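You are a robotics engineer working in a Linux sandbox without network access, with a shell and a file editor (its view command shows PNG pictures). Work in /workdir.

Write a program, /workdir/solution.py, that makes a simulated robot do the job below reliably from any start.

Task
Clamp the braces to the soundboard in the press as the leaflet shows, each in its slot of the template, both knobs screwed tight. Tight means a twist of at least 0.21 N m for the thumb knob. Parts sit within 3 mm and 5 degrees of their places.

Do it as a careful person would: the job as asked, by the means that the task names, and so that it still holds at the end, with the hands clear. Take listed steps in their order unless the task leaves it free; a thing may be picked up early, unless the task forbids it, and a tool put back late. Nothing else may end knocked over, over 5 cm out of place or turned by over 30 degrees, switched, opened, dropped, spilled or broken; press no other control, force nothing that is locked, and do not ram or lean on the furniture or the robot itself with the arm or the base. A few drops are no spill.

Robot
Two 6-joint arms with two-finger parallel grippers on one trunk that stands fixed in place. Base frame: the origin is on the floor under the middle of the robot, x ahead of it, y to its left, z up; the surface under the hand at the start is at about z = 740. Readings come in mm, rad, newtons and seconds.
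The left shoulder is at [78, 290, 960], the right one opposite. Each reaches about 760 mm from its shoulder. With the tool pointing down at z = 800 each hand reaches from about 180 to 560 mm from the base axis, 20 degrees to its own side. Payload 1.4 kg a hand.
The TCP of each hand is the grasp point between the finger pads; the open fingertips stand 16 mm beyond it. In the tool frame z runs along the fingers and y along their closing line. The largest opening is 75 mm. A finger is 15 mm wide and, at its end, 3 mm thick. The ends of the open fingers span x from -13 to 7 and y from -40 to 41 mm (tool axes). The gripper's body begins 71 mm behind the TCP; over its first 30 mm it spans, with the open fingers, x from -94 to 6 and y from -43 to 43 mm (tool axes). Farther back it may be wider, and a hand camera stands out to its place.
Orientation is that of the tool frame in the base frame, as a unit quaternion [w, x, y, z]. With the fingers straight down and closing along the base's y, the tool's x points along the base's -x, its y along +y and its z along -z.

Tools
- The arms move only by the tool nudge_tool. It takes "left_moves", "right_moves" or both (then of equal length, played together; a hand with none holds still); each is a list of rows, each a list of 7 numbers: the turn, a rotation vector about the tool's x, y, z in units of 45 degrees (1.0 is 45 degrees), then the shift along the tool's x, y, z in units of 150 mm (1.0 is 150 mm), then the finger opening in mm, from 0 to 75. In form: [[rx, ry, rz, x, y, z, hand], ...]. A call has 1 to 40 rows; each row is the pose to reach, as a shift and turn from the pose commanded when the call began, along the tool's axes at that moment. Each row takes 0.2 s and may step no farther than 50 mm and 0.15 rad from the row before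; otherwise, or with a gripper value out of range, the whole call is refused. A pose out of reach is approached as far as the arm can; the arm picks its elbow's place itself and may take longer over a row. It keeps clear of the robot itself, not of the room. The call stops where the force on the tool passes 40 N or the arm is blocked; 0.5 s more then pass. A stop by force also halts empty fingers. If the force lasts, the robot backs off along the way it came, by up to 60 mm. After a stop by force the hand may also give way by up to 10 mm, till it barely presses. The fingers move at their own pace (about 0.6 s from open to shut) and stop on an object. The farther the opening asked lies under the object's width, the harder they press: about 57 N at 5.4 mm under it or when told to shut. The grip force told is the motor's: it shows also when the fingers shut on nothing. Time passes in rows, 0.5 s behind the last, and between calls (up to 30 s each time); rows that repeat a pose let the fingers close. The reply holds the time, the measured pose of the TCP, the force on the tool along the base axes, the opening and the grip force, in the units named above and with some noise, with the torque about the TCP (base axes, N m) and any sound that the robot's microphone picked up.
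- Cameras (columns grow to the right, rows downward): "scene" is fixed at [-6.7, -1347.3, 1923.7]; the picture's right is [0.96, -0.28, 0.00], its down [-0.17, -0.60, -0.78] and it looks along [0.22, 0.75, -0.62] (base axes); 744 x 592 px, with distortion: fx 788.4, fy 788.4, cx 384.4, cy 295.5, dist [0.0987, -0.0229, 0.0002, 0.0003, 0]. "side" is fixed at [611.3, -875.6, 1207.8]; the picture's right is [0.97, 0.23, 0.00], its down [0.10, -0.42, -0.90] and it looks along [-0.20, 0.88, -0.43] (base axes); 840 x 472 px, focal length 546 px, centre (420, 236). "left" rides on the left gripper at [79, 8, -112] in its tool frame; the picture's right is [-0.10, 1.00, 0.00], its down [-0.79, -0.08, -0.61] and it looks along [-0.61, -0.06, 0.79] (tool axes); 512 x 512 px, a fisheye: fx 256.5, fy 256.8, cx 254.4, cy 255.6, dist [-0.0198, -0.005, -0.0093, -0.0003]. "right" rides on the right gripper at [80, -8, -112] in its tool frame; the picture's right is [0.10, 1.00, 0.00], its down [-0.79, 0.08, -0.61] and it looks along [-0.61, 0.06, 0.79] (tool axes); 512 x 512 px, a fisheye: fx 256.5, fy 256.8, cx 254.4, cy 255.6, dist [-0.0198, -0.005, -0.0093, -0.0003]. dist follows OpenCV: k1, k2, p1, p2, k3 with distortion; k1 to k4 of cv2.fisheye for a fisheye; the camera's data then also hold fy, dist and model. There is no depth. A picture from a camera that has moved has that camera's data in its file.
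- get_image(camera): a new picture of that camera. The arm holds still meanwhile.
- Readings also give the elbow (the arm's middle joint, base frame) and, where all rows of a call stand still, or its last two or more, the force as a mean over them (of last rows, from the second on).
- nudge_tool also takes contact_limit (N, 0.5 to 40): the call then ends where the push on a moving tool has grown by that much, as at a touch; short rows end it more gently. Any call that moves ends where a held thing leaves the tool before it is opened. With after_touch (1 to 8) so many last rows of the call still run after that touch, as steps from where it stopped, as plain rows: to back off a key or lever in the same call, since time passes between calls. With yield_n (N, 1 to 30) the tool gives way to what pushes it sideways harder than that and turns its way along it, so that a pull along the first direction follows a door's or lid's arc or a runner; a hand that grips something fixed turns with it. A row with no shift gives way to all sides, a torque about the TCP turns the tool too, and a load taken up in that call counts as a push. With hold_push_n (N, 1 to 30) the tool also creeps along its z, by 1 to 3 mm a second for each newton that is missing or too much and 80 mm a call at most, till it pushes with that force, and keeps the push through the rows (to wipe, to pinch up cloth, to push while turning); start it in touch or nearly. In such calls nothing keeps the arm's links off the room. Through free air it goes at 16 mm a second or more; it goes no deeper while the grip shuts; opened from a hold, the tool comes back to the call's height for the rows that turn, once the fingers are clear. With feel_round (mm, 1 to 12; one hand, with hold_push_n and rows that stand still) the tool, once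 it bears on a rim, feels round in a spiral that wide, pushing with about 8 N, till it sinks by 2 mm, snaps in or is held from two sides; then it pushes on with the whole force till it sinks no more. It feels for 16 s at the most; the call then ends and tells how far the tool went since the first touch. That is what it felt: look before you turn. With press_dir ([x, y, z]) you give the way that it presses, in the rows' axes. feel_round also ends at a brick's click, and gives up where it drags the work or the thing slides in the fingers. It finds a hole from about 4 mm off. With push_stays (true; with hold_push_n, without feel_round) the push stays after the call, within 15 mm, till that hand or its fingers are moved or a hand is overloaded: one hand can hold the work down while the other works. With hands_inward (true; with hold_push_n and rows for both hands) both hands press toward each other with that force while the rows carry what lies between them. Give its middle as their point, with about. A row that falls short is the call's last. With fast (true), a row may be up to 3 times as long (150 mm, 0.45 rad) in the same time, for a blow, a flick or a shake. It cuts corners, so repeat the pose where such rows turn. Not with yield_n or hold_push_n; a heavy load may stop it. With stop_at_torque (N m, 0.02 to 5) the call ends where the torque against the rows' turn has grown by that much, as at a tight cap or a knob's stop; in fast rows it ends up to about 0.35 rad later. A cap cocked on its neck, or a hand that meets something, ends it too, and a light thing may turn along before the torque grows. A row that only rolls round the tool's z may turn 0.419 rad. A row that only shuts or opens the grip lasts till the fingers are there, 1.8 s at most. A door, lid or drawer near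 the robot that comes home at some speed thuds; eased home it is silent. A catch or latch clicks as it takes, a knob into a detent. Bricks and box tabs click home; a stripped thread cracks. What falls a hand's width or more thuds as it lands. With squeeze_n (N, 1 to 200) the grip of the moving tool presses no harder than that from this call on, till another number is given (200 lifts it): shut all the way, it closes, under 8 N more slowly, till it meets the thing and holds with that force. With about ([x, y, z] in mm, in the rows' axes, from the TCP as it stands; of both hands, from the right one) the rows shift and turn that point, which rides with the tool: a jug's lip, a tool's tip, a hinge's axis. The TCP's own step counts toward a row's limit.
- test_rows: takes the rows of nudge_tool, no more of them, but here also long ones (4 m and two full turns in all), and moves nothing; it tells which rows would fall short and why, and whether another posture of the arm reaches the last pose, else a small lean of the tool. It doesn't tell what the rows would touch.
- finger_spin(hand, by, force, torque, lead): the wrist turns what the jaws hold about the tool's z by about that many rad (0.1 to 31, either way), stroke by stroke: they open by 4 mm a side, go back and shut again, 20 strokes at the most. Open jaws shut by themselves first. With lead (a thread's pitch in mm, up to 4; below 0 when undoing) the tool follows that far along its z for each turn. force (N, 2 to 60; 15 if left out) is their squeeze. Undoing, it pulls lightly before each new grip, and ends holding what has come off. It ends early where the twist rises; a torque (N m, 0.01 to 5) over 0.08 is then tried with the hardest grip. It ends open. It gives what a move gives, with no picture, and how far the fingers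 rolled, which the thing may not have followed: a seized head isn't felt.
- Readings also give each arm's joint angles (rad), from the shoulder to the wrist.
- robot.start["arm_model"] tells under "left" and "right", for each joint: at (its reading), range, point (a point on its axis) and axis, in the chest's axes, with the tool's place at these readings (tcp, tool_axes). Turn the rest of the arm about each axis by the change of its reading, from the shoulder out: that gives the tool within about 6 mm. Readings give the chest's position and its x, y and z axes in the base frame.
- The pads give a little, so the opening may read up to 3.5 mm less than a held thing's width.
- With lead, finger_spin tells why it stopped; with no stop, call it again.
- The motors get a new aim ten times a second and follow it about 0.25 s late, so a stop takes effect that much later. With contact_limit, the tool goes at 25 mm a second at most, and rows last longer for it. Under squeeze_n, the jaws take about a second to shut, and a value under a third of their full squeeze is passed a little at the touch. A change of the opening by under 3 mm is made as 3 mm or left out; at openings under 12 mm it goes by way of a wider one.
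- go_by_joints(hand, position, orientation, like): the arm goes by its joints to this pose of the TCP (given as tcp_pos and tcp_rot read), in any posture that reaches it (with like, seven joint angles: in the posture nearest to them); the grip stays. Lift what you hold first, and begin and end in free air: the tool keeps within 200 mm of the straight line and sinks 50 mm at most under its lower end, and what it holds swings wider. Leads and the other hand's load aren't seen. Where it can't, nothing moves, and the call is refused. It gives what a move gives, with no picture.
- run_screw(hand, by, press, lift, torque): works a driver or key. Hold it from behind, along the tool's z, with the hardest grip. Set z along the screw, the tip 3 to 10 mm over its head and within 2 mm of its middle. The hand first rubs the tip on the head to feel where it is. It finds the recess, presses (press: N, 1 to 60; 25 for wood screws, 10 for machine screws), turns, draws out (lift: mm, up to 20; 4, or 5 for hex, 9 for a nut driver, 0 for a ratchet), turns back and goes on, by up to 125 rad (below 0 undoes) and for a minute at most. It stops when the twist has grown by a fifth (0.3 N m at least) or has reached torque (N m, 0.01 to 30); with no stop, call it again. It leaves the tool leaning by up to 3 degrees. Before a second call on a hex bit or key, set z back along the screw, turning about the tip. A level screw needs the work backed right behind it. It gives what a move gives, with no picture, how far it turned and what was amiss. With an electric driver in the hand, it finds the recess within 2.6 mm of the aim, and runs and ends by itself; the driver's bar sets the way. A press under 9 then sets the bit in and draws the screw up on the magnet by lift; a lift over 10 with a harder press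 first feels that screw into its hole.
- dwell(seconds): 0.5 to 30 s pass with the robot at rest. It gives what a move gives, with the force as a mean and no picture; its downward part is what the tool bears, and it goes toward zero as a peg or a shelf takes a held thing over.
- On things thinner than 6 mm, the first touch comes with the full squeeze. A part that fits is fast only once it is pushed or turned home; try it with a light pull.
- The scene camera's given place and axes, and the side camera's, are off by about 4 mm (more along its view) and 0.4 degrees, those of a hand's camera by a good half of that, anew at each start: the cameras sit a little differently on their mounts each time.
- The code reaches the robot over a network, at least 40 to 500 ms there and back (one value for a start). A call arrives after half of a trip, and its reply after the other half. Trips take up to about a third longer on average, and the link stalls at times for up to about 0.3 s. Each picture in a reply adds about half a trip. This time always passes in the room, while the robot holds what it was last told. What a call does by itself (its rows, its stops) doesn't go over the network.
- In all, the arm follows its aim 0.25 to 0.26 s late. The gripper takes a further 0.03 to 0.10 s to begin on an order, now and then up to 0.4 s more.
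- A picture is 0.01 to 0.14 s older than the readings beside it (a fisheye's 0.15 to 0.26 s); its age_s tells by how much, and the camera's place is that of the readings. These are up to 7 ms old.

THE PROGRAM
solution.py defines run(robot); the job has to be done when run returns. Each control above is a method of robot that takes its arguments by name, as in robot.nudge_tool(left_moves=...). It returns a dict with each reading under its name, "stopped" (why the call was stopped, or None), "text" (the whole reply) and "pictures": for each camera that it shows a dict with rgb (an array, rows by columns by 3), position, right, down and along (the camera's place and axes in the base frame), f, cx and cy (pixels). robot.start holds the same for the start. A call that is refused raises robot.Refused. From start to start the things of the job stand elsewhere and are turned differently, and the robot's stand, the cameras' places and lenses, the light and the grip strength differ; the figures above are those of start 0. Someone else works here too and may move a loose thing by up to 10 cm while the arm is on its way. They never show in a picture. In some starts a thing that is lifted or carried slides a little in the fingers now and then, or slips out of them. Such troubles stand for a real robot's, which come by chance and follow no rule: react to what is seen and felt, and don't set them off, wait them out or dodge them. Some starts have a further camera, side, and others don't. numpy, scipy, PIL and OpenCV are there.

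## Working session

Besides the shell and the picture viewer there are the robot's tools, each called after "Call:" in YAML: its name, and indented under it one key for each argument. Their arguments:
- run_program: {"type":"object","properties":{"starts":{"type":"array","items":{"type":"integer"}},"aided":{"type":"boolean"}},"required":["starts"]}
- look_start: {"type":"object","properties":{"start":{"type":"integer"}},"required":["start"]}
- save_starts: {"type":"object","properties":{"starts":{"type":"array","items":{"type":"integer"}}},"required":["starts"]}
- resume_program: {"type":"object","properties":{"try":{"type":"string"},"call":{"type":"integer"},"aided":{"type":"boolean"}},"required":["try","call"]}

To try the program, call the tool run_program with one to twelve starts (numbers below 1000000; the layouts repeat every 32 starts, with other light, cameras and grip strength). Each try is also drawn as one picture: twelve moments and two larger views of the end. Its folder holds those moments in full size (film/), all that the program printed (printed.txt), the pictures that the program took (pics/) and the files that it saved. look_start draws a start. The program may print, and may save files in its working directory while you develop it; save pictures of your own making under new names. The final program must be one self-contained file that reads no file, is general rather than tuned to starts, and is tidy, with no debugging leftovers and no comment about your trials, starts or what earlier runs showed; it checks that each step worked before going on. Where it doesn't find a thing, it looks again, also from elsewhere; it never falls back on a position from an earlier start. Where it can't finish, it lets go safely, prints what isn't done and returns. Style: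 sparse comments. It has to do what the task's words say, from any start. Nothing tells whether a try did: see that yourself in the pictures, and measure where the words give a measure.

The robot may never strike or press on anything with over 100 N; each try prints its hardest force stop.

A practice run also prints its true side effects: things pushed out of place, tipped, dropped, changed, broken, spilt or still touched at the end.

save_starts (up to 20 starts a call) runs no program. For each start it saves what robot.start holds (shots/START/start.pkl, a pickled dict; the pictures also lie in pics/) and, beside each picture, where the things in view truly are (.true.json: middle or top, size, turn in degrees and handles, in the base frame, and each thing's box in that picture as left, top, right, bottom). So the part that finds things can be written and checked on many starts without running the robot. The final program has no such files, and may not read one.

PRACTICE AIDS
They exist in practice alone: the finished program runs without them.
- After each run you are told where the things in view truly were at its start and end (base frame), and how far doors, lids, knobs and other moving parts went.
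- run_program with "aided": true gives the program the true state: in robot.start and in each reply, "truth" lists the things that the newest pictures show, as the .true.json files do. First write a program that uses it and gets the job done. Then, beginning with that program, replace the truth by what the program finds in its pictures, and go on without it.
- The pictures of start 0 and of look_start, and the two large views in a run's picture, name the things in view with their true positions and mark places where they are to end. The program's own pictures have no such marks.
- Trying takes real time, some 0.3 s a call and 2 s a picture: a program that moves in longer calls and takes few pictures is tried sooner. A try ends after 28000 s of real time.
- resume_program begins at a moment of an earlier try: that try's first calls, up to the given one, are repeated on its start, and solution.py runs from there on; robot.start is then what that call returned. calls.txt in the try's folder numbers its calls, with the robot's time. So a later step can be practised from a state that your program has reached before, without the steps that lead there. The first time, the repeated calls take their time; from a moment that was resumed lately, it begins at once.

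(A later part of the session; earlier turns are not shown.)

Call:
run_program:
  starts: [12,25,30,16,1,7]

```text
start 12: the program ran to its end; ended at 940 s after 454 calls; force stops 0; side effects: none; picture: runs/055_start12/film.png
truly, at the start (base frame, mm): spruce soundboard middle [395.0, 212.0, 765.0], turned 179.0 degrees; orange template middle [410.0, -319.0, 767.0], turned 180.0 degrees; cross brace middle [287.0, -243.0, 748.0], turned -5.0 degrees; cross brace middle [707.0, -438.0, 748.0], turned 103.0 degrees; tail block middle [509.0, -562.0, 748.0], turned -68.0 degrees; fan brace middle [416.0, -530.0, 748.0], turned 152.0 degrees; fan brace middle [261.0, -361.0, 748.0], turned -104.0 degrees; fan brace middle [561.0, -409.0, 748.0], turned -24.0 degrees; clear caul middle [314.0, -55.0, 757.0], turned -93.0 degrees; thumb knob middle [477.0, 412.0, 748.0], turned 31.0 degrees; thumb knob middle [543.0, 199.0, 748.0], turned 21.0 degrees; template rest middle [395.0, -318.0, 752.0], turned -90.0 degrees; brace holder middle [404.0, -452.0, 743.0], turned -90.0 degrees; soundboard rest middle [380.0, 212.0, 752.0], turned -91.0 degrees; press base middle [485.0, -60.0, 774.0], turned -90.0 degrees
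truly, at the end (base frame, mm): spruce soundboard middle [485.0, -61.0, 765.0], turned -90.0 degrees; orange template middle [486.0, -60.0, 770.0], turned -90.0 degrees; cross brace middle [287.0, -243.0, 748.0], turned -5.0 degrees; cross brace middle [604.0, -615.0, 744.0], turned 104.0 degrees; tail block middle [740.0, -228.0, 748.0], turned 37.0 degrees; fan brace middle [416.0, -530.0, 748.0], turned 152.0 degrees; fan brace middle [261.0, -361.0, 748.0], turned -104.0 degrees; fan brace middle [628.0, -547.0, 743.0], turned -69.0 degrees; clear caul middle [316.0, -54.0, 757.0], turned -94.0 degrees; thumb knob middle [477.0, 412.0, 748.0], turned 31.0 degrees; thumb knob middle [543.0, 199.0, 748.0], turned 21.0 degrees; brace holder middle [409.0, -451.0, 743.0], turned -90.0 degrees; template rest middle [395.0, -318.0, 752.0], turned -90.0 degrees; soundboard rest middle [380.0, 212.0, 752.0], turned -90.0 degrees

start 25: the program ran to its end; ended at 925 s after 487 calls; force stops 0; side effects: none; picture: runs/055_start25/film.png
truly, at the start (base frame, mm): spruce soundboard middle [401.0, 191.0, 765.0], turned 170.0 degrees; orange template middle [460.0, -369.0, 767.0], turned 180.0 degrees; cross brace middle [307.0, -328.0, 748.0], turned 149.0 degrees; cross brace middle [668.0, -577.0, 748.0], turned 80.0 degrees; tail block middle [474.0, -575.0, 748.0], turned 136.0 degrees; fan brace middle [425.0, -644.0, 748.0], turned 49.0 degrees; fan brace middle [637.0, -337.0, 748.0], turned 77.0 degrees; fan brace middle [388.0, -450.0, 748.0], turned 11.0 degrees; clear caul middle [374.0, -119.0, 757.0], turned -91.0 degrees; thumb knob middle [284.0, -118.0, 748.0], turned 97.0 degrees; thumb knob middle [574.0, 346.0, 748.0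], turned -125.0 degrees; soundboard rest middle [386.0, 193.0, 752.0], turned -100.0 degrees; template rest middle [445.0, -368.0, 752.0], turned -90.0 degrees; press base middle [535.0, -110.0, 774.0], turned -90.0 degrees; brace holder middle [454.0, -502.0, 743.0], turned -90.0 degrees
truly, at the end (base frame, mm): spruce soundboard middle [535.0, -111.0, 765.0], turned -90.0 degrees; orange template middle [536.0, -110.0, 770.0], turned -90.0 degrees; cross brace middle [307.0, -328.0, 748.0], turned 149.0 degrees; cross brace middle [655.0, -500.0, 748.0], turned 28.0 degrees; tail block middle [673.0, -445.0, 748.0], turned -138.0 degrees; fan brace middle [323.0, -405.0, 748.0], turned 79.0 degrees; fan brace middle [639.0, -469.0, 743.0], turned 77.0 degrees; fan brace middle [388.0, -449.0, 748.0], turned 10.0 degrees; clear caul middle [374.0, -119.0, 757.0], turned -91.0 degrees; thumb knob middle [284.0, -118.0, 748.0], turned 97.0 degrees; thumb knob middle [574.0, 346.0, 748.0], turned -125.0 degrees; brace holder middle [451.0, -492.0, 743.0], turned -86.0 degrees; template rest middle [445.0, -368.0, 752.0], turned -90.0 degrees; soundboard rest middle [382.0, 194.0, 752.0], turned -99.0 degrees

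start 30: the program ran to its end; ended at 1133 s after 531 calls; force stops 0; side effects: none; picture: runs/055_start30/film.png
truly, at the start (base frame, mm): spruce soundboard middle [414.0, 291.0, 765.0], turned 178.0 degrees; orange template middle [477.0, -272.0, 767.0], turned -177.0 degrees; cross brace middle [746.0, -471.0, 748.0], turned 154.0 degrees; cross brace middle [547.0, -535.0, 748.0], turned 30.0 degrees; tail block middle [287.0, -292.0, 748.0], turned -31.0 degrees; fan brace middle [442.0, -529.0, 748.0], turned 73.0 degrees; fan brace middle [297.0, -518.0, 748.0], turned 82.0 degrees; fan brace middle [686.0, -346.0, 748.0], turned 123.0 degrees; clear caul middle [335.0, -12.0, 757.0], turned -91.0 degrees; thumb knob middle [620.0, 190.0, 748.0], turned -5.0 degrees; thumb knob middle [463.0, 508.0, 748.0], turned 45.0 degrees; brace holder middle [454.0, -402.0, 743.0], turned -90.0 degrees; press base middle [535.0, -10.0, 774.0], turned -90.0 degrees; soundboard rest middle [399.0, 292.0, 752.0], turned -92.0 degrees; template rest middle [462.0, -273.0, 752.0], turned -87.0 degrees
truly, at the end (base frame, mm): spruce soundboard middle [535.0, -10.0, 765.0], turned -90.0 degrees; orange template middle [536.0, -10.0, 770.0], turned -90.0 degrees; cross brace middle [637.0, -195.0, 747.0], turned -153.0 degrees; cross brace middle [333.0, -277.0, 744.0], turned -58.0 degrees; tail block middle [672.0, -229.0, 748.0], turned -133.0 degrees; fan brace middle [442.0, -529.0, 748.0], turned 73.0 degrees; fan brace middle [297.0, -518.0, 748.0], turned 82.0 degrees; fan brace middle [636.0, -179.0, 743.0], turned -154.0 degrees; clear caul middle [336.0, -13.0, 757.0], turned -91.0 degrees; thumb knob middle [620.0, 190.0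, 748.0], turned -5.0 degrees; thumb knob middle [463.0, 508.0, 748.0], turned 45.0 degrees; brace holder middle [454.0, -402.0, 743.0], turned -90.0 degrees; soundboard rest middle [399.0, 292.0, 752.0], turned -92.0 degrees; template rest middle [462.0, -273.0, 752.0], turned -87.0 degrees

start 16: the program ran to its end; ended at 815 s after 447 calls; force stops 0; side effects: none; picture: runs/055_start16/film.png
truly, at the start (base frame, mm): spruce soundboard middle [522.0, 282.0, 765.0], turned 174.0 degrees; orange template middle [440.0, -278.0, 767.0], turned 177.0 degrees; cross brace middle [459.0, -562.0, 748.0], turned 20.0 degrees; cross brace middle [515.0, -216.0, 748.0], turned 179.0 degrees; tail block middle [646.0, -497.0, 748.0], turned 115.0 degrees; fan brace middle [456.0, -495.0, 748.0], turned -173.0 degrees; fan brace middle [749.0, -224.0, 748.0], turned 61.0 degrees; fan brace middle [368.0, -482.0, 748.0], turned 51.0 degrees; clear caul middle [337.0, -6.0, 757.0], turned -91.0 degrees; thumb knob middle [542.0, 431.0, 748.0], turned 0.0 degrees; thumb knob middle [384.0, 475.0, 748.0], turned 61.0 degrees; brace holder middle [454.0, -402.0, 743.0], turned -90.0 degrees; soundboard rest middle [507.0, 283.0, 752.0], turned -96.0 degrees; template rest middle [425.0, -277.0, 752.0], turned -93.0 degrees
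truly, at the end (base frame, mm): spruce soundboard middle [535.0, -11.0, 765.0], turned -90.0 degrees; orange template middle [535.0, -10.0, 770.0], turned -90.0 degrees; cross brace middle [752.0, -251.0, 748.0], turned 35.0 degrees; cross brace middle [515.0, -216.0, 748.0], turned 179.0 degrees; tail block middle [664.0, -338.0, 748.0], turned -141.0 degrees; fan brace middle [456.0, -495.0, 748.0], turned -173.0 degrees; fan brace middle [749.0, -224.0, 748.0], turned 61.0 degrees; fan brace middle [368.0, -482.0, 748.0], turned 51.0 degrees; clear caul middle [338.0, -7.0, 757.0], turned -91.0 degrees; thumb knob middle [542.0, 431.0, 748.0], turned 0.0 degrees; thumb knob middle [384.0, 475.0, 748.0], turned 61.0 degrees; brace holder middle [453.0, -401.0, 743.0], turned -90.0 degrees; template rest middle [425.0, -277.0, 752.0], turned -93.0 degrees; soundboard rest middle [508.0, 283.0, 752.0], turned -96.0 degrees

start 1: the program ran to its end; ended at 893 s after 496 calls; force stops 0; side effects: press holder was pushed out of place; picture: runs/055_start1/film.png
truly, at the start (base frame, mm): spruce soundboard middle [483.0, 267.0, 765.0], turned -180.0 degrees; orange template middle [511.0, -255.0, 767.0], turned 179.0 degrees; cross brace middle [693.0, -232.0, 748.0], turned 14.0 degrees; cross brace middle [666.0, -322.0, 748.0], turned 162.0 degrees; tail block middle [331.0, -348.0, 748.0], turned -105.0 degrees; fan brace middle [365.0, -494.0, 748.0], turned 140.0 degrees; fan brace middle [742.0, -472.0, 748.0], turned -179.0 degrees; fan brace middle [462.0, -472.0, 748.0], turned -175.0 degrees; clear caul middle [383.0, 2.0, 757.0], turned -92.0 degrees; thumb knob middle [558.0, 395.0, 748.0], turned -44.0 degrees; thumb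 knob middle [381.0, 441.0, 748.0], turned -111.0 degrees; soundboard rest middle [468.0, 267.0, 752.0], turned -90.0 degrees; press base middle [585.0, -10.0, 774.0], turned -90.0 degrees; brace holder middle [504.0, -402.0, 743.0], turned -90.0 degrees; template rest middle [496.0, -255.0, 752.0], turned -91.0 degrees
truly, at the end (base frame, mm): spruce soundboard middle [585.0, -10.0, 765.0], turned -90.0 degrees; orange template middle [586.0, -10.0, 770.0], turned -90.0 degrees; cross brace middle [648.0, -316.0, 748.0], turned 54.0 degrees; cross brace middle [650.0, -275.0, 748.0], turned -154.0 degrees; tail block middle [680.0, -296.0, 748.0], turned -130.0 degrees; fan brace middle [365.0, -494.0, 748.0], turned 140.0 degrees; fan brace middle [673.0, -273.0, 748.0], turned -154.0 degrees; fan brace middle [462.0, -472.0, 748.0], turned -175.0 degrees; clear caul middle [385.0, 0.0, 757.0], turned -93.0 degrees; thumb knob middle [558.0, 395.0, 748.0], turned -44.0 degrees; thumb knob middle [381.0, 441.0, 748.0], turned -111.0 degrees; brace holder middle [471.0, -353.0, 743.0], turned -70.0 degrees; soundboard rest middle [468.0, 267.0, 752.0], turned -90.0 degrees; template rest middle [490.0, -243.0, 752.0], turned -83.0 degrees

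start 7: the program ran to its end; ended at 1033 s after 582 calls; force stops 0; side effects: none; picture: runs/055_start7/film.png
truly, at the start (base frame, mm): spruce soundboard middle [410.0, 215.0, 765.0], turned 180.0 degrees; orange template middle [401.0, -320.0, 767.0], turned 180.0 degrees; cross brace middle [422.0, -544.0, 748.0], turned 22.0 degrees; cross brace middle [286.0, -556.0, 748.0], turned 74.0 degrees; tail block middle [611.0, -569.0, 748.0], turned 1.0 degrees; fan brace middle [361.0, -399.0, 748.0], turned 1.0 degrees; fan brace middle [221.0, -357.0, 748.0], turned -80.0 degrees; fan brace middle [661.0, -408.0, 748.0], turned 12.0 degrees; clear caul middle [311.0, -80.0, 757.0], turned -93.0 degrees; thumb knob middle [427.0, 336.0, 748.0], turned 78.0 degrees; thumb knob middle [436.0, 466.0, 748.0], turned -67.0 degrees; soundboard rest middle [395.0, 215.0, 752.0], turned -90.0 degrees; brace holder middle [404.0, -452.0, 743.0], turned -90.0 degrees; template rest middle [386.0, -319.0, 752.0], turned -90.0 degrees
truly, at the end (base frame, mm): spruce soundboard middle [485.0, -61.0, 765.0], turned -90.0 degrees; orange template middle [486.0, -60.0, 770.0], turned -90.0 degrees; cross brace middle [372.0, -249.0, 748.0], turned -20.0 degrees; cross brace middle [286.0, -556.0, 748.0], turned 74.0 degrees; tail block middle [654.0, -403.0, 748.0], turned 33.0 degrees; fan brace middle [361.0, -399.0, 748.0], turned 1.0 degrees; fan brace middle [221.0, -357.0, 748.0], turned -80.0 degrees; fan brace middle [649.0, -387.0, 743.0], turned 33.0 degrees; clear caul middle [311.0, -80.0, 757.0], turned -94.0 degrees; thumb knob middle [427.0, 336.0, 748.0], turned 78.0 degrees; thumb knob middle [436.0, 466.0, 748.0], turned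 -67.0 degrees; brace holder middle [402.0, -449.0, 743.0], turned -89.0 degrees; template rest middle [386.0, -319.0, 752.0], turned -90.0 degrees; soundboard rest middle [396.0, 215.0, 752.0], turned -90.0 degrees
```

```bash
cd /workdir; grep -E "TRY|Trouble|Error" runs/055_*/log.txt | cut -c1-260 | head -80; ls runs | tail -20; wc -l src/*
```

```text
runs/055_start1/log.txt:[422s c234 p60] TRY cro16 [ 723. -541.] r 706 off -4 planned [ 661. -344.] r 602 got top 16 [ 685. -346.] r 627
runs/055_start1/log.txt:[431s c240 p62] TRY setup name), key=lambda t: apart(t.X, S)))
runs/055_start1/log.txt:    raise Trouble(f'the {thing.shape.name} is not where it was')
runs/055_start1/log.txt:<run_path>.Trouble: the fan brace is not where it was
runs/055_start1/log.txt:[599s c330 p86] TRY cro16 [ 751. -515.] r 723 off 13 planned [ 692. -378.] r 637 got top 16 [ 695. -383.] r 641
runs/055_start1/log.txt:[726s c389 p94] TRY tai16 [ 750. -496.] r 718 off 6 planned [ 667. -292.] r 607 got top 16 [ 680. -285.] r 620
runs/055_start1/log.txt:[732s c394 p96] TRY setup me), key=lambda t: apart(t.X, S)))
runs/055_start1/log.txt:    raise Trouble(f'the {thing.shape.name} is not where it was')
runs/055_start1/log.txt:<run_path>.Trouble: the cross brace is not where it was
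runs/055_start1/log.txt:[824s c451 p114] TRY setup ceback (most recent call last):
runs/055_start1/log.txt:AttributeError: 'NoneType' object has no attribute 'grasp'
runs/055_start12/log.txt:[362s c201 p54] TRY cro16 [ 711. -465.] r 671 off -65 planned [ 624. -531.] r 610 got top 16 [ 660. -514.] r 637
runs/055_start12/log.txt:[467s c244 p60] TRY fan7 [ 730. -391.] r 676 off 11 FAIL the right arm was stopped: stopped in row 21 (right hand): the held thing left the tool; t
runs/055_start12/log.txt:[590s c300 p69] TRY cro16 [ 772. -444.] r 727 off 10 planned [ 600. -582.] r 609 got top 16 [ 618. -584.] r 626
runs/055_start12/log.txt:[703s c354 p76] TRY tai16 [ 777. -302.] r 717 off 4 planned [ 745. -251.] r 687 got top 16 [ 750. -250.] r 692
runs/055_start12/log.txt:[811s c401 p83] TRY cro9 [ 723. -564.] r 714 off 15 planned [ 570. -626.] r 605 got top 16 [ 602. -633.] r 636
runs/055_start12/log.txt:[931s c450 p90] TRY fan7 [ 757. -482.] r 720 off 5 planned [ 616. -567.] r 617 got top 7 [ 629. -570.] r 630
runs/055_start16/log.txt:[389s c207 p56] TRY cro16 [ 780. -319.] r 721 off -16 planned [ 741. -237.] r 684 got top 16 [ 753. -241.] r 696
runs/055_start16/log.txt:[393s c211 p57] TRY fan16 [ 750. -218.] r 695 off 55 FAIL the fan brace cannot be reached
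runs/055_start16/log.txt:[471s c258 p75] TRY cro16 [ 752. -246.] r 695 off 31 FAIL the cross brace cannot be reached
runs/055_start16/log.txt:[658s c351 p99] TRY tai16 [ 740. -534.] r 719 off -4 planned [ 666. -327.] r 607 got top 16 [ 666. -330.] r 606
runs/055_start16/log.txt:[662s c354 p100] TRY cro16 [ 753. -245.] r 695 off 31 FAIL the cross brace cannot be reached
runs/055_start16/log.txt:[742s c402 p118] TRY fan16 [ 751. -218.] r 696 off 56 FAIL the fan brace cannot be reached
runs/055_start25/log.txt:[349s c194 p53] TRY cro16 [ 667. -579.] r 668 off -75 planned [ 635. -510.] r 612 got top 16 [ 656. -520.] r 635
runs/055_start25/log.txt:[478s c253 p61] TRY fan7 [ 668. -649.] r 701 off 9 FAIL the fan brace is not where it was
runs/055_start25/log.txt:[580s c312 p80] TRY setup me), key=lambda t: apart(t.X, S)))
runs/055_start25/log.txt:    raise Trouble(f'the {thing.shape.name} is not where it was')
runs/055_start25/log.txt:<run_path>.Trouble: the cross brace is not where it was
runs/055_start25/log.txt:[789s c423 p104] TRY tai16 [ 704. -573.] r 700 off -18 planned [ 655. -432.] r 609 got top 16 [ 669. -442.] r 625
runs/055_start25/log.txt:[906s c475 p111] TRY cro16 [ 685. -645.] r 714 off -9 planned [ 640. -487.] r 609 got top 16 [ 658. -501.] r 631
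runs/055_start25/log.txt:[908s c477 p112] TRY setup ceback (most recent call last):
runs/055_start25/log.txt:AttributeError: 'NoneType' object has no attribute 'grasp'
runs/055_start30/log.txt:[412s c195 p54] TRY cro16 [ 745. -489.] r 711 off -11 planned [ 672. -261.] r 613 got top 16 [ 680. -283.] r 620
runs/055_start30/log.txt:[532s c247 p61] TRY fan16 [ 741. -410.] r 690 off -0 planned [ 712. -310.] r 652 got top 16 [ 710. -310.] r 650
runs/055_start30/log.txt:[655s c298 p69] TRY cro16 [ 775. -486.] r 739 off -1 FAIL the cross brace is not where it was
runs/055_start30/log.txt:[899s c408 p94] TRY tai16 [ 754. -384.] r 699 off 55 FAIL the tail block is not where it was
runs/055_start30/log.txt:[1025s c471 p114] TRY setup m, thing)
runs/055_start30/log.txt:    raise Trouble(f'the {thing.shape.name} is not where it was')
runs/055_start30/log.txt:<run_path>.Trouble: the cross brace is not where it was
runs/055_start30/log.txt:[1048s c485 p118] TRY setup name), key=lambda t: apart(t.X, S)))
runs/055_start30/log.txt:    raise Trouble(f'the {thing.shape.name} is not where it was')
runs/055_start30/log.txt:<run_path>.Trouble: the fan brace is not where it was
runs/055_start7/log.txt:[321s c190 p54] TRY cro16 [ 757. -280.] r 697 off 9 FAIL the cross brace cannot be reached
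runs/055_start7/log.txt:[542s c303 p78] TRY fan7 [ 712. -606.] r 720 off -7 planned [ 657. -393.] r 604 got top 7 [ 665. -398.] r 613
runs/055_start7/log.txt:[586s c327 p82] TRY cro16 [ 746. -507.] r 716 off -21 FAIL the cross brace cannot be reached
runs/055_start7/log.txt:[770s c423 p107] TRY tai16 [ 715. -601.] r 721 off -1 FAIL the tail block is not where it was
runs/055_start7/log.txt:[844s c470 p125] TRY cro16 [ 726. -388.] r 672 off 6 FAIL the cross brace cannot be reached
runs/055_start7/log.txt:[960s c535 p144] TRY setup name), key=lambda t: apart(t.X, S)))
runs/055_start7/log.txt:    raise Trouble(f'the {thing.shape.name} is not where it was')
runs/055_start7/log.txt:<run_path>.Trouble: the fan brace is not where it was
052_start271
052_start272
052_start275
052_start277
052_start278
052_start279
052_start282
052_start283
052_start284
052_start285
052_start286
052_start287
053_start286
054_start217
055_start1
055_start12
055_start16
055_start25
055_start30
055_start7
   194 src/a_geom.py
   200 src/b_vision.py
   164 src/c_shapes.py
   260 src/d_arm.py
   185 src/e_find.py
   201 src/f_bench.py
   201 src/g_plan.py
   323 src/h_hands.py
   367 src/i_job.py
  2095 total
```

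```bash
cd /workdir; cat src/g_plan.py
```

```text
# Grasps

class Grasp:
    """A tool pose G in a thing's frame, with the fingertips over a point and down to the height low.

    The hand comes in at A, which leans about the thing's length where the arm would not reach otherwise.
    The fingers open to span + slack, and may shut to as much as span + play.
    """

    def __init__(self, point, low, heading, tilt, span, slack, cost=0.0, lean=0.0, play=3.0):
        R = pointing(heading, tilt * DEG)
        p = np.array([*point, 0.0]) - R @ [2, 0, 14]
        p[2] = low - min((R @ [x, 0, 16])[2] for x in (-3, 7))
        self.G, self.span, self.opening, self.tilt, self.play = pose(R, p), span, min(75.0, span + slack), tilt, play
        self.A = shift(z=low) @ pose(rx(lean * DEG)) @ shift(z=-low) @ self.G
        self.low, self.proud, self.sink = low, max(0.0, .8 - low), 2.5 * (abs(lean) > 20)
        self.cost = cost + (tilt / (38 if tilt > 0 else 18)) ** 2 + (lean / 12) ** 2


def pinches(point, closing, span, low, slack, cost=0.0, tilts=range(-20, 51, 5), **options):
    return [Grasp(point, low, closing + way * 90 * DEG, tilt, span, slack, cost, **options) for way in (1, -1) for tilt in tilts]


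def board_grasps(low):
    """From the sound hole to the outline, where the two edges are near enough to parallel."""
    centre, grasps = SOUND_HOLE.mean(0), []
    out = resample(guitar(), .5)[0] - centre
    for angle, cost in ((20, .3), (30, .2), (40, 0), (50, .3), (100, .1), (105, .1)):
        far = np.linalg.norm(out[np.abs(np.arctan2(out[:, 1], out[:, 0]) - angle * DEG).argmin()])
        for a in (angle * DEG, -angle * DEG):
            grasps += pinches(centre + rz(a)[:2, 0] * (far + 22.9) / 2, a, far - 22.9, low, 9, cost + 9 * (low > 0), range(-20, 51 - 15 * (low > 0), 5))
    return grasps


def template_grasps():
    grasps = pinches((49, 0), 0, 67.6, .8, 7, .3) + pinches((19.4, 0), 0, 8.4, .8, 7, .8)
    for side in (1, -1):
        grasps += pinches((46, side * 41.5), 90 * DEG, 37, .8, 14, .5)
        grasps += [g for x, cost in ((-25, .3), (-45, .7), (-62, 1.4)) for g in pinches((x, side * 32.7), 90 * DEG, 55.8, -2, 7, cost)]
    return grasps


def far_grasps(length, width, height):
    """Rough grasps that only serve to bring a wooden part nearer."""
    grasps, tilts = [], (0, 15, 30, 40, 48, 52)
    for x, lean in itertools.product((0, length / 2 - 8, 8 - length / 2), range(-40, 41, 8)):
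        s, c = np.sin(abs(lean) * DEG), np.cos(lean * DEG)
        low = max(height / 6, 1 + (width / 2 + 10) * s)
        if (height - low) * c - width / 2 * s > 2.4:  # the upper finger gets past the top
            grasps += pinches((x, 0), 90 * DEG, width, low, 14, 2 + (x / 50) ** 2, tilts, lean=lean)
    for way, low, skew, tilt in itertools.product((1, -1), (4, 7), (0, 12, -12), range(46, 55, 2)):
        if length + abs(skew) < 70 and low < height / 2:
            grasps.append(Grasp((0, way * (3 - width / 2 + abs(skew) / 4)), low, (way * 90 + skew) * DEG, tilt, length + abs(skew) / 10, 14, 2 + low / 4))
    return grasps


def wood_grasps(shape):
    """The grasps that are fit for the work, and those that will do for moving the part."""
    length, width = np.ptp(shape.outline, axis=0).tolist()
    xs, short, thin, lying = np.linspace(-1, 1, 5) * (length / 2 - 14), length < 70, width < 8, shape.top < 10
    low, rough = 1.5 if lying else 8.5, far_grasps(length, width, shape.top)
    sides = [g for x in xs for g in pinches((x, 0), 90 * DEG, width, low, 14, (x / 30) ** 2)]
    ends = pinches((0, 0), 0, length, low, 14, .2 if length < 50 else .6) * short
    if lying:
        offered = [Grasp((way * (length / 2 - 7), 0), low, (1 - way) * 90 * DEG, tilt, width, 14) for way in (1, -1) for tilt in range(0, 21, 5)]
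        return offered, sides + ends + rough
    for grasp in sides + ends:
        grasp.cost += (grasp.tilt / (30 if grasp.span < 8 else 42)) ** 4
    return [g for g in sides if g.tilt <= 40 or not thin] + ends, rough


def stray_grasps(length):
    """Wide pinches for a brace that lies anyhow, as deep as its surroundings allow."""
    grasps = pinches((0, 0), 0, length, 1.5, 14, 4.0, play=10) * (length < 70)
    for x, low, slack, lean in itertools.product((0, -.25, .25, -.42, .42), (1.5, -6, -13), (16, 24, 32), (0, -20, 20)):
        cost = 12 * x * x + (low + 13) / 12 + (40 / slack) ** 2
        grasps += pinches((x * length, 0), 90 * DEG, 8, low, slack, cost, (-15, 0, 15, 30, 45), lean=lean, play=10)
    return grasps


BOARD.grasps, BOARD.rough, TEMPLATE.grasps = board_grasps(-6.5), board_grasps(.5), template_grasps()
CAUL.grasps = [g for x in (-70, -45, -20, 0, 20, 45, 70) for g in pinches((x, 0), 90 * DEG, 22, 14, 20, (x / 35) ** 2)]
KNOB.grasps = [g for a in range(0, 180, 15) for g in pinches((0, 0), a * DEG, 30, 6, 18)]
KNOB.rough = [g for a in range(0, 180, 10) for g in pinches((0, 0), a * DEG, 30, 8, 18, 2, (52, 54))]
for wood in [*UPRIGHT.values(), *LYING.values()]:
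    wood.grasps, wood.rough = wood_grasps(wood)


def strain(model, T):
    """How awkward tool poses (any leading axes) are for an arm; infinite where it cannot take them."""
    q, spare = joints(model.hand, inv(model.base()) @ T)
    q = q - model.terms(np.array([0, .9, 1.0, .8, 1.57, 0])) @ model.par[6:-6]
    room = np.delete(np.minimum(q - Q_MIN, Q_MAX - q), 2, -1).min(-1) / DEG
    cost = (38 / (np.maximum(spare, 0) + 10)) ** 2 + (7 / (np.maximum(room, 0) + 2)) ** 2
    return np.where((spare > 3) & (room > 2) & (q[..., 2] < 2.8), cost, np.inf)


def hand_clear(T, opening, boxes, camera_gap=12):
    parts = (np.vstack(finger_lumps(opening)), .4), (np.vstack(BODY), 6), (CAMERA, camera_gap)
    return all(clearance(apply(T, points), boxes) > gap for points, gap in parts)


class Move:
    """One hand takes a thing by a grasp and puts it down at a pose."""

    def __init__(self, cost, hand, grasp, to):
        self.cost, self.hand, self.grasp, self.to = cost, hand, grasp, to


def efforts(models, grasps, poses, rise=25.0, taking=False):
    """The strain of coming down by rise, by arm, pose of the thing and grasp."""
    T = np.array(poses)[:, None] @ np.array([g.A if taking else g.G for g in grasps]).reshape(-1, 4, 4)
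    return np.array([np.maximum(strain(model, T), strain(model, shift(z=rise) @ T)) for model in models])


def takeable(models, grasps, X, boxes):
    """Those of the grasps that an arm can take at X, and the strain for each arm."""
    strains = efforts(models, grasps, [X], taking=True)
    keep = [k for k, g in enumerate(grasps) if np.isfinite(strains[..., k]).any() and hand_clear(X @ g.A, g.opening, boxes, 5)]
    return [grasps[k] for k in keep], strains[..., keep]


def placing(models, grasps, taking, targets, boxes, rise=25.0, care=.5):
    """The easiest move to one of the targets, given the strain of taking the thing by each grasp; None if there is none."""
    costs = care * (efforts(models, grasps, targets, rise) + [g.cost for g in grasps]) + .5 * taking
    for index in np.argsort(costs, axis=None)[:600]:
        m, t, g = np.unravel_index(index, costs.shape)
        grasp = grasps[g]
        if np.isfinite(costs[m, t, g]) and hand_clear(shift(z=grasp.proud) @ targets[t] @ grasp.G, min(grasp.opening, grasp.span + 7), boxes):
            return Move(costs[m, t, g], models[m].hand, grasp, targets[t])
    return None


def best_move(models, grasps, X, targets, boxes, rise=25.0, care=.5):
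    return placing(models, *takeable(models, grasps, X, boxes), targets, boxes, rise, care)


def best_detour(models, shape, X, spots, targets, boxes, rise):
    """The first of two moves that lead to a target by way of one of the spots, with the cost of both."""
    early, taking = takeable(models, shape.grasps + shape.rough, X, boxes)
    first = .5 * ([g.cost for g in early] + taking + efforts(models, early, spots)).min((0, 2), initial=np.inf)
    ending = [g.cost for g in shape.grasps] + efforts(models, shape.grasps, targets, rise).min(1, keepdims=True)
    second = (ending + .5 * efforts(models, shape.grasps, spots)).min((0, 2), initial=50)
    moves = []
    for s in np.argsort(first + second)[:300]:
        there = len(moves) < 10 and placing(models, early, taking, [spots[s]], boxes)
        if there:
            on = best_move(models, shape.grasps, spots[s], targets, boxes, rise, 1.0)
            there.cost += on.cost if on else 50
            moves.append(there)
    return min(moves, key=lambda m: m.cost, default=None)


def drawn(press, hand, distance):
    """Where the press stands once the stud on this hand's side has come that much nearer."""
    pivot = min(apply(press, HOLES), key=lambda stud: SIDE[hand] * stud[1])
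    return flat(*pivot, SIDE[hand] * distance / (2 * STUD)) @ shift(*-pivot) @ press


def best_stroke(model, caul, part, boxes, fixed, middle):
    """The grasp and the poses by which the caul's long edge best sweeps a far part nearer, and where the part then lies."""
    def way_left(X):
        far = [apart(T, shift(*SHOULDER[model.hand])) for T in (X, part.X)]
        return max(0, far[0] - 610) if far[0] < far[1] - 15 and abs(X[1, 3] - middle) < 570 else np.inf

    grasps, taking = takeable([model], [g for g in CAUL.grasps if g.tilt >= 25], caul.X, boxes)
    nose_down = pose(ry(2.5 * DEG)) @ shift(-160) @ flat(yaw=np.pi * (SIDE[model.hand] * caul.X[1, 0] > 0))
    points, options = apply(part.X, part.shape.points), []
    for side, skew, nose, radius in itertools.product((1, -1), range(-20, 61, 10), (70, 100), (160, 280, 700)):
        frame = flat(*part.X[:2, 3], TABLE, bearing(model.hand, part.X[:3, 3]) + side * skew * DEG)
        pivot = frame @ shift(-radius, side * ((side * apply(inv(frame), points)[:, 1]).min() - 15))
        swings = [pivot @ flat(yaw=side * way / radius) @ inv(pivot) for way in range(0, 260, 15)]
        poses = [swing @ pivot @ shift(radius + nose, -side * 50) @ nose_down for swing in swings]
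        ends = [swing @ part.X for swing in swings[:1] + swings[:-1]]
        swept = [np.vstack([apply(X, CAUL.points), apply(swing, points)]) for X, swing in zip(poses, swings)]
        bumps = [np.inf if clearance(P, fixed if k else np.vstack([fixed, boxes]), 0) < 8 else 12 * (clearance(P, boxes, 0) < 8) for k, P in enumerate(swept)]
        costs = np.maximum.accumulate(efforts([model], grasps, poses)[0] + np.c_[bumps]) + taking[0] + [g.cost for g in grasps]
        options += [(cost + way_left(ends[k]) / 3, grasps[g], poses[:k + 1], ends[k]) for (k, g), cost in np.ndenumerate(costs) if np.isfinite(cost)]
    for cost, grasp, poses, end in sorted(options, key=lambda o: o[0]):
        if np.isfinite(cost) and all(hand_clear(X @ grasp.G, grasp.span, fixed, 5) for X in poses):
            return grasp, poses, end
    raise Trouble(f'the {part.shape.name} cannot be reached')


def best_sweep(models, seat, boxes):
    """The hand, the grasp and the two end headings of the handiest stroke that turns a knob on this seat."""
    options = []
    for model, tilt in itertools.product(models, range(10, 51, 5)):
        grasp = Grasp((0, 0), 4.5, 0, tilt, 30, 14)
        headings = bearing(model.hand, seat) + np.arange(-90, 91, 10) * DEG
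        T = np.array([flat(*seat, heading) @ grasp.G for heading in headings])
        costs = np.maximum(strain(model, T), strain(model, shift(z=20) @ T))
        costs[[not (np.isfinite(c) and hand_clear(shift(z=-2) @ t, grasp.opening, boxes)) for c, t in zip(costs, T)]] = np.inf
        for a, b in itertools.combinations(range(len(headings)), 2):
            options.append((costs[a:b + 1].max() / 2 + 30 / (b - a) + (tilt / 38) ** 2, model.hand, grasp, headings[b], headings[a]))
    cost, *sweep = min(options, key=lambda o: o[0])
    if not np.isfinite(cost):
        raise Trouble('the knob cannot be reached')
    return sweep
```

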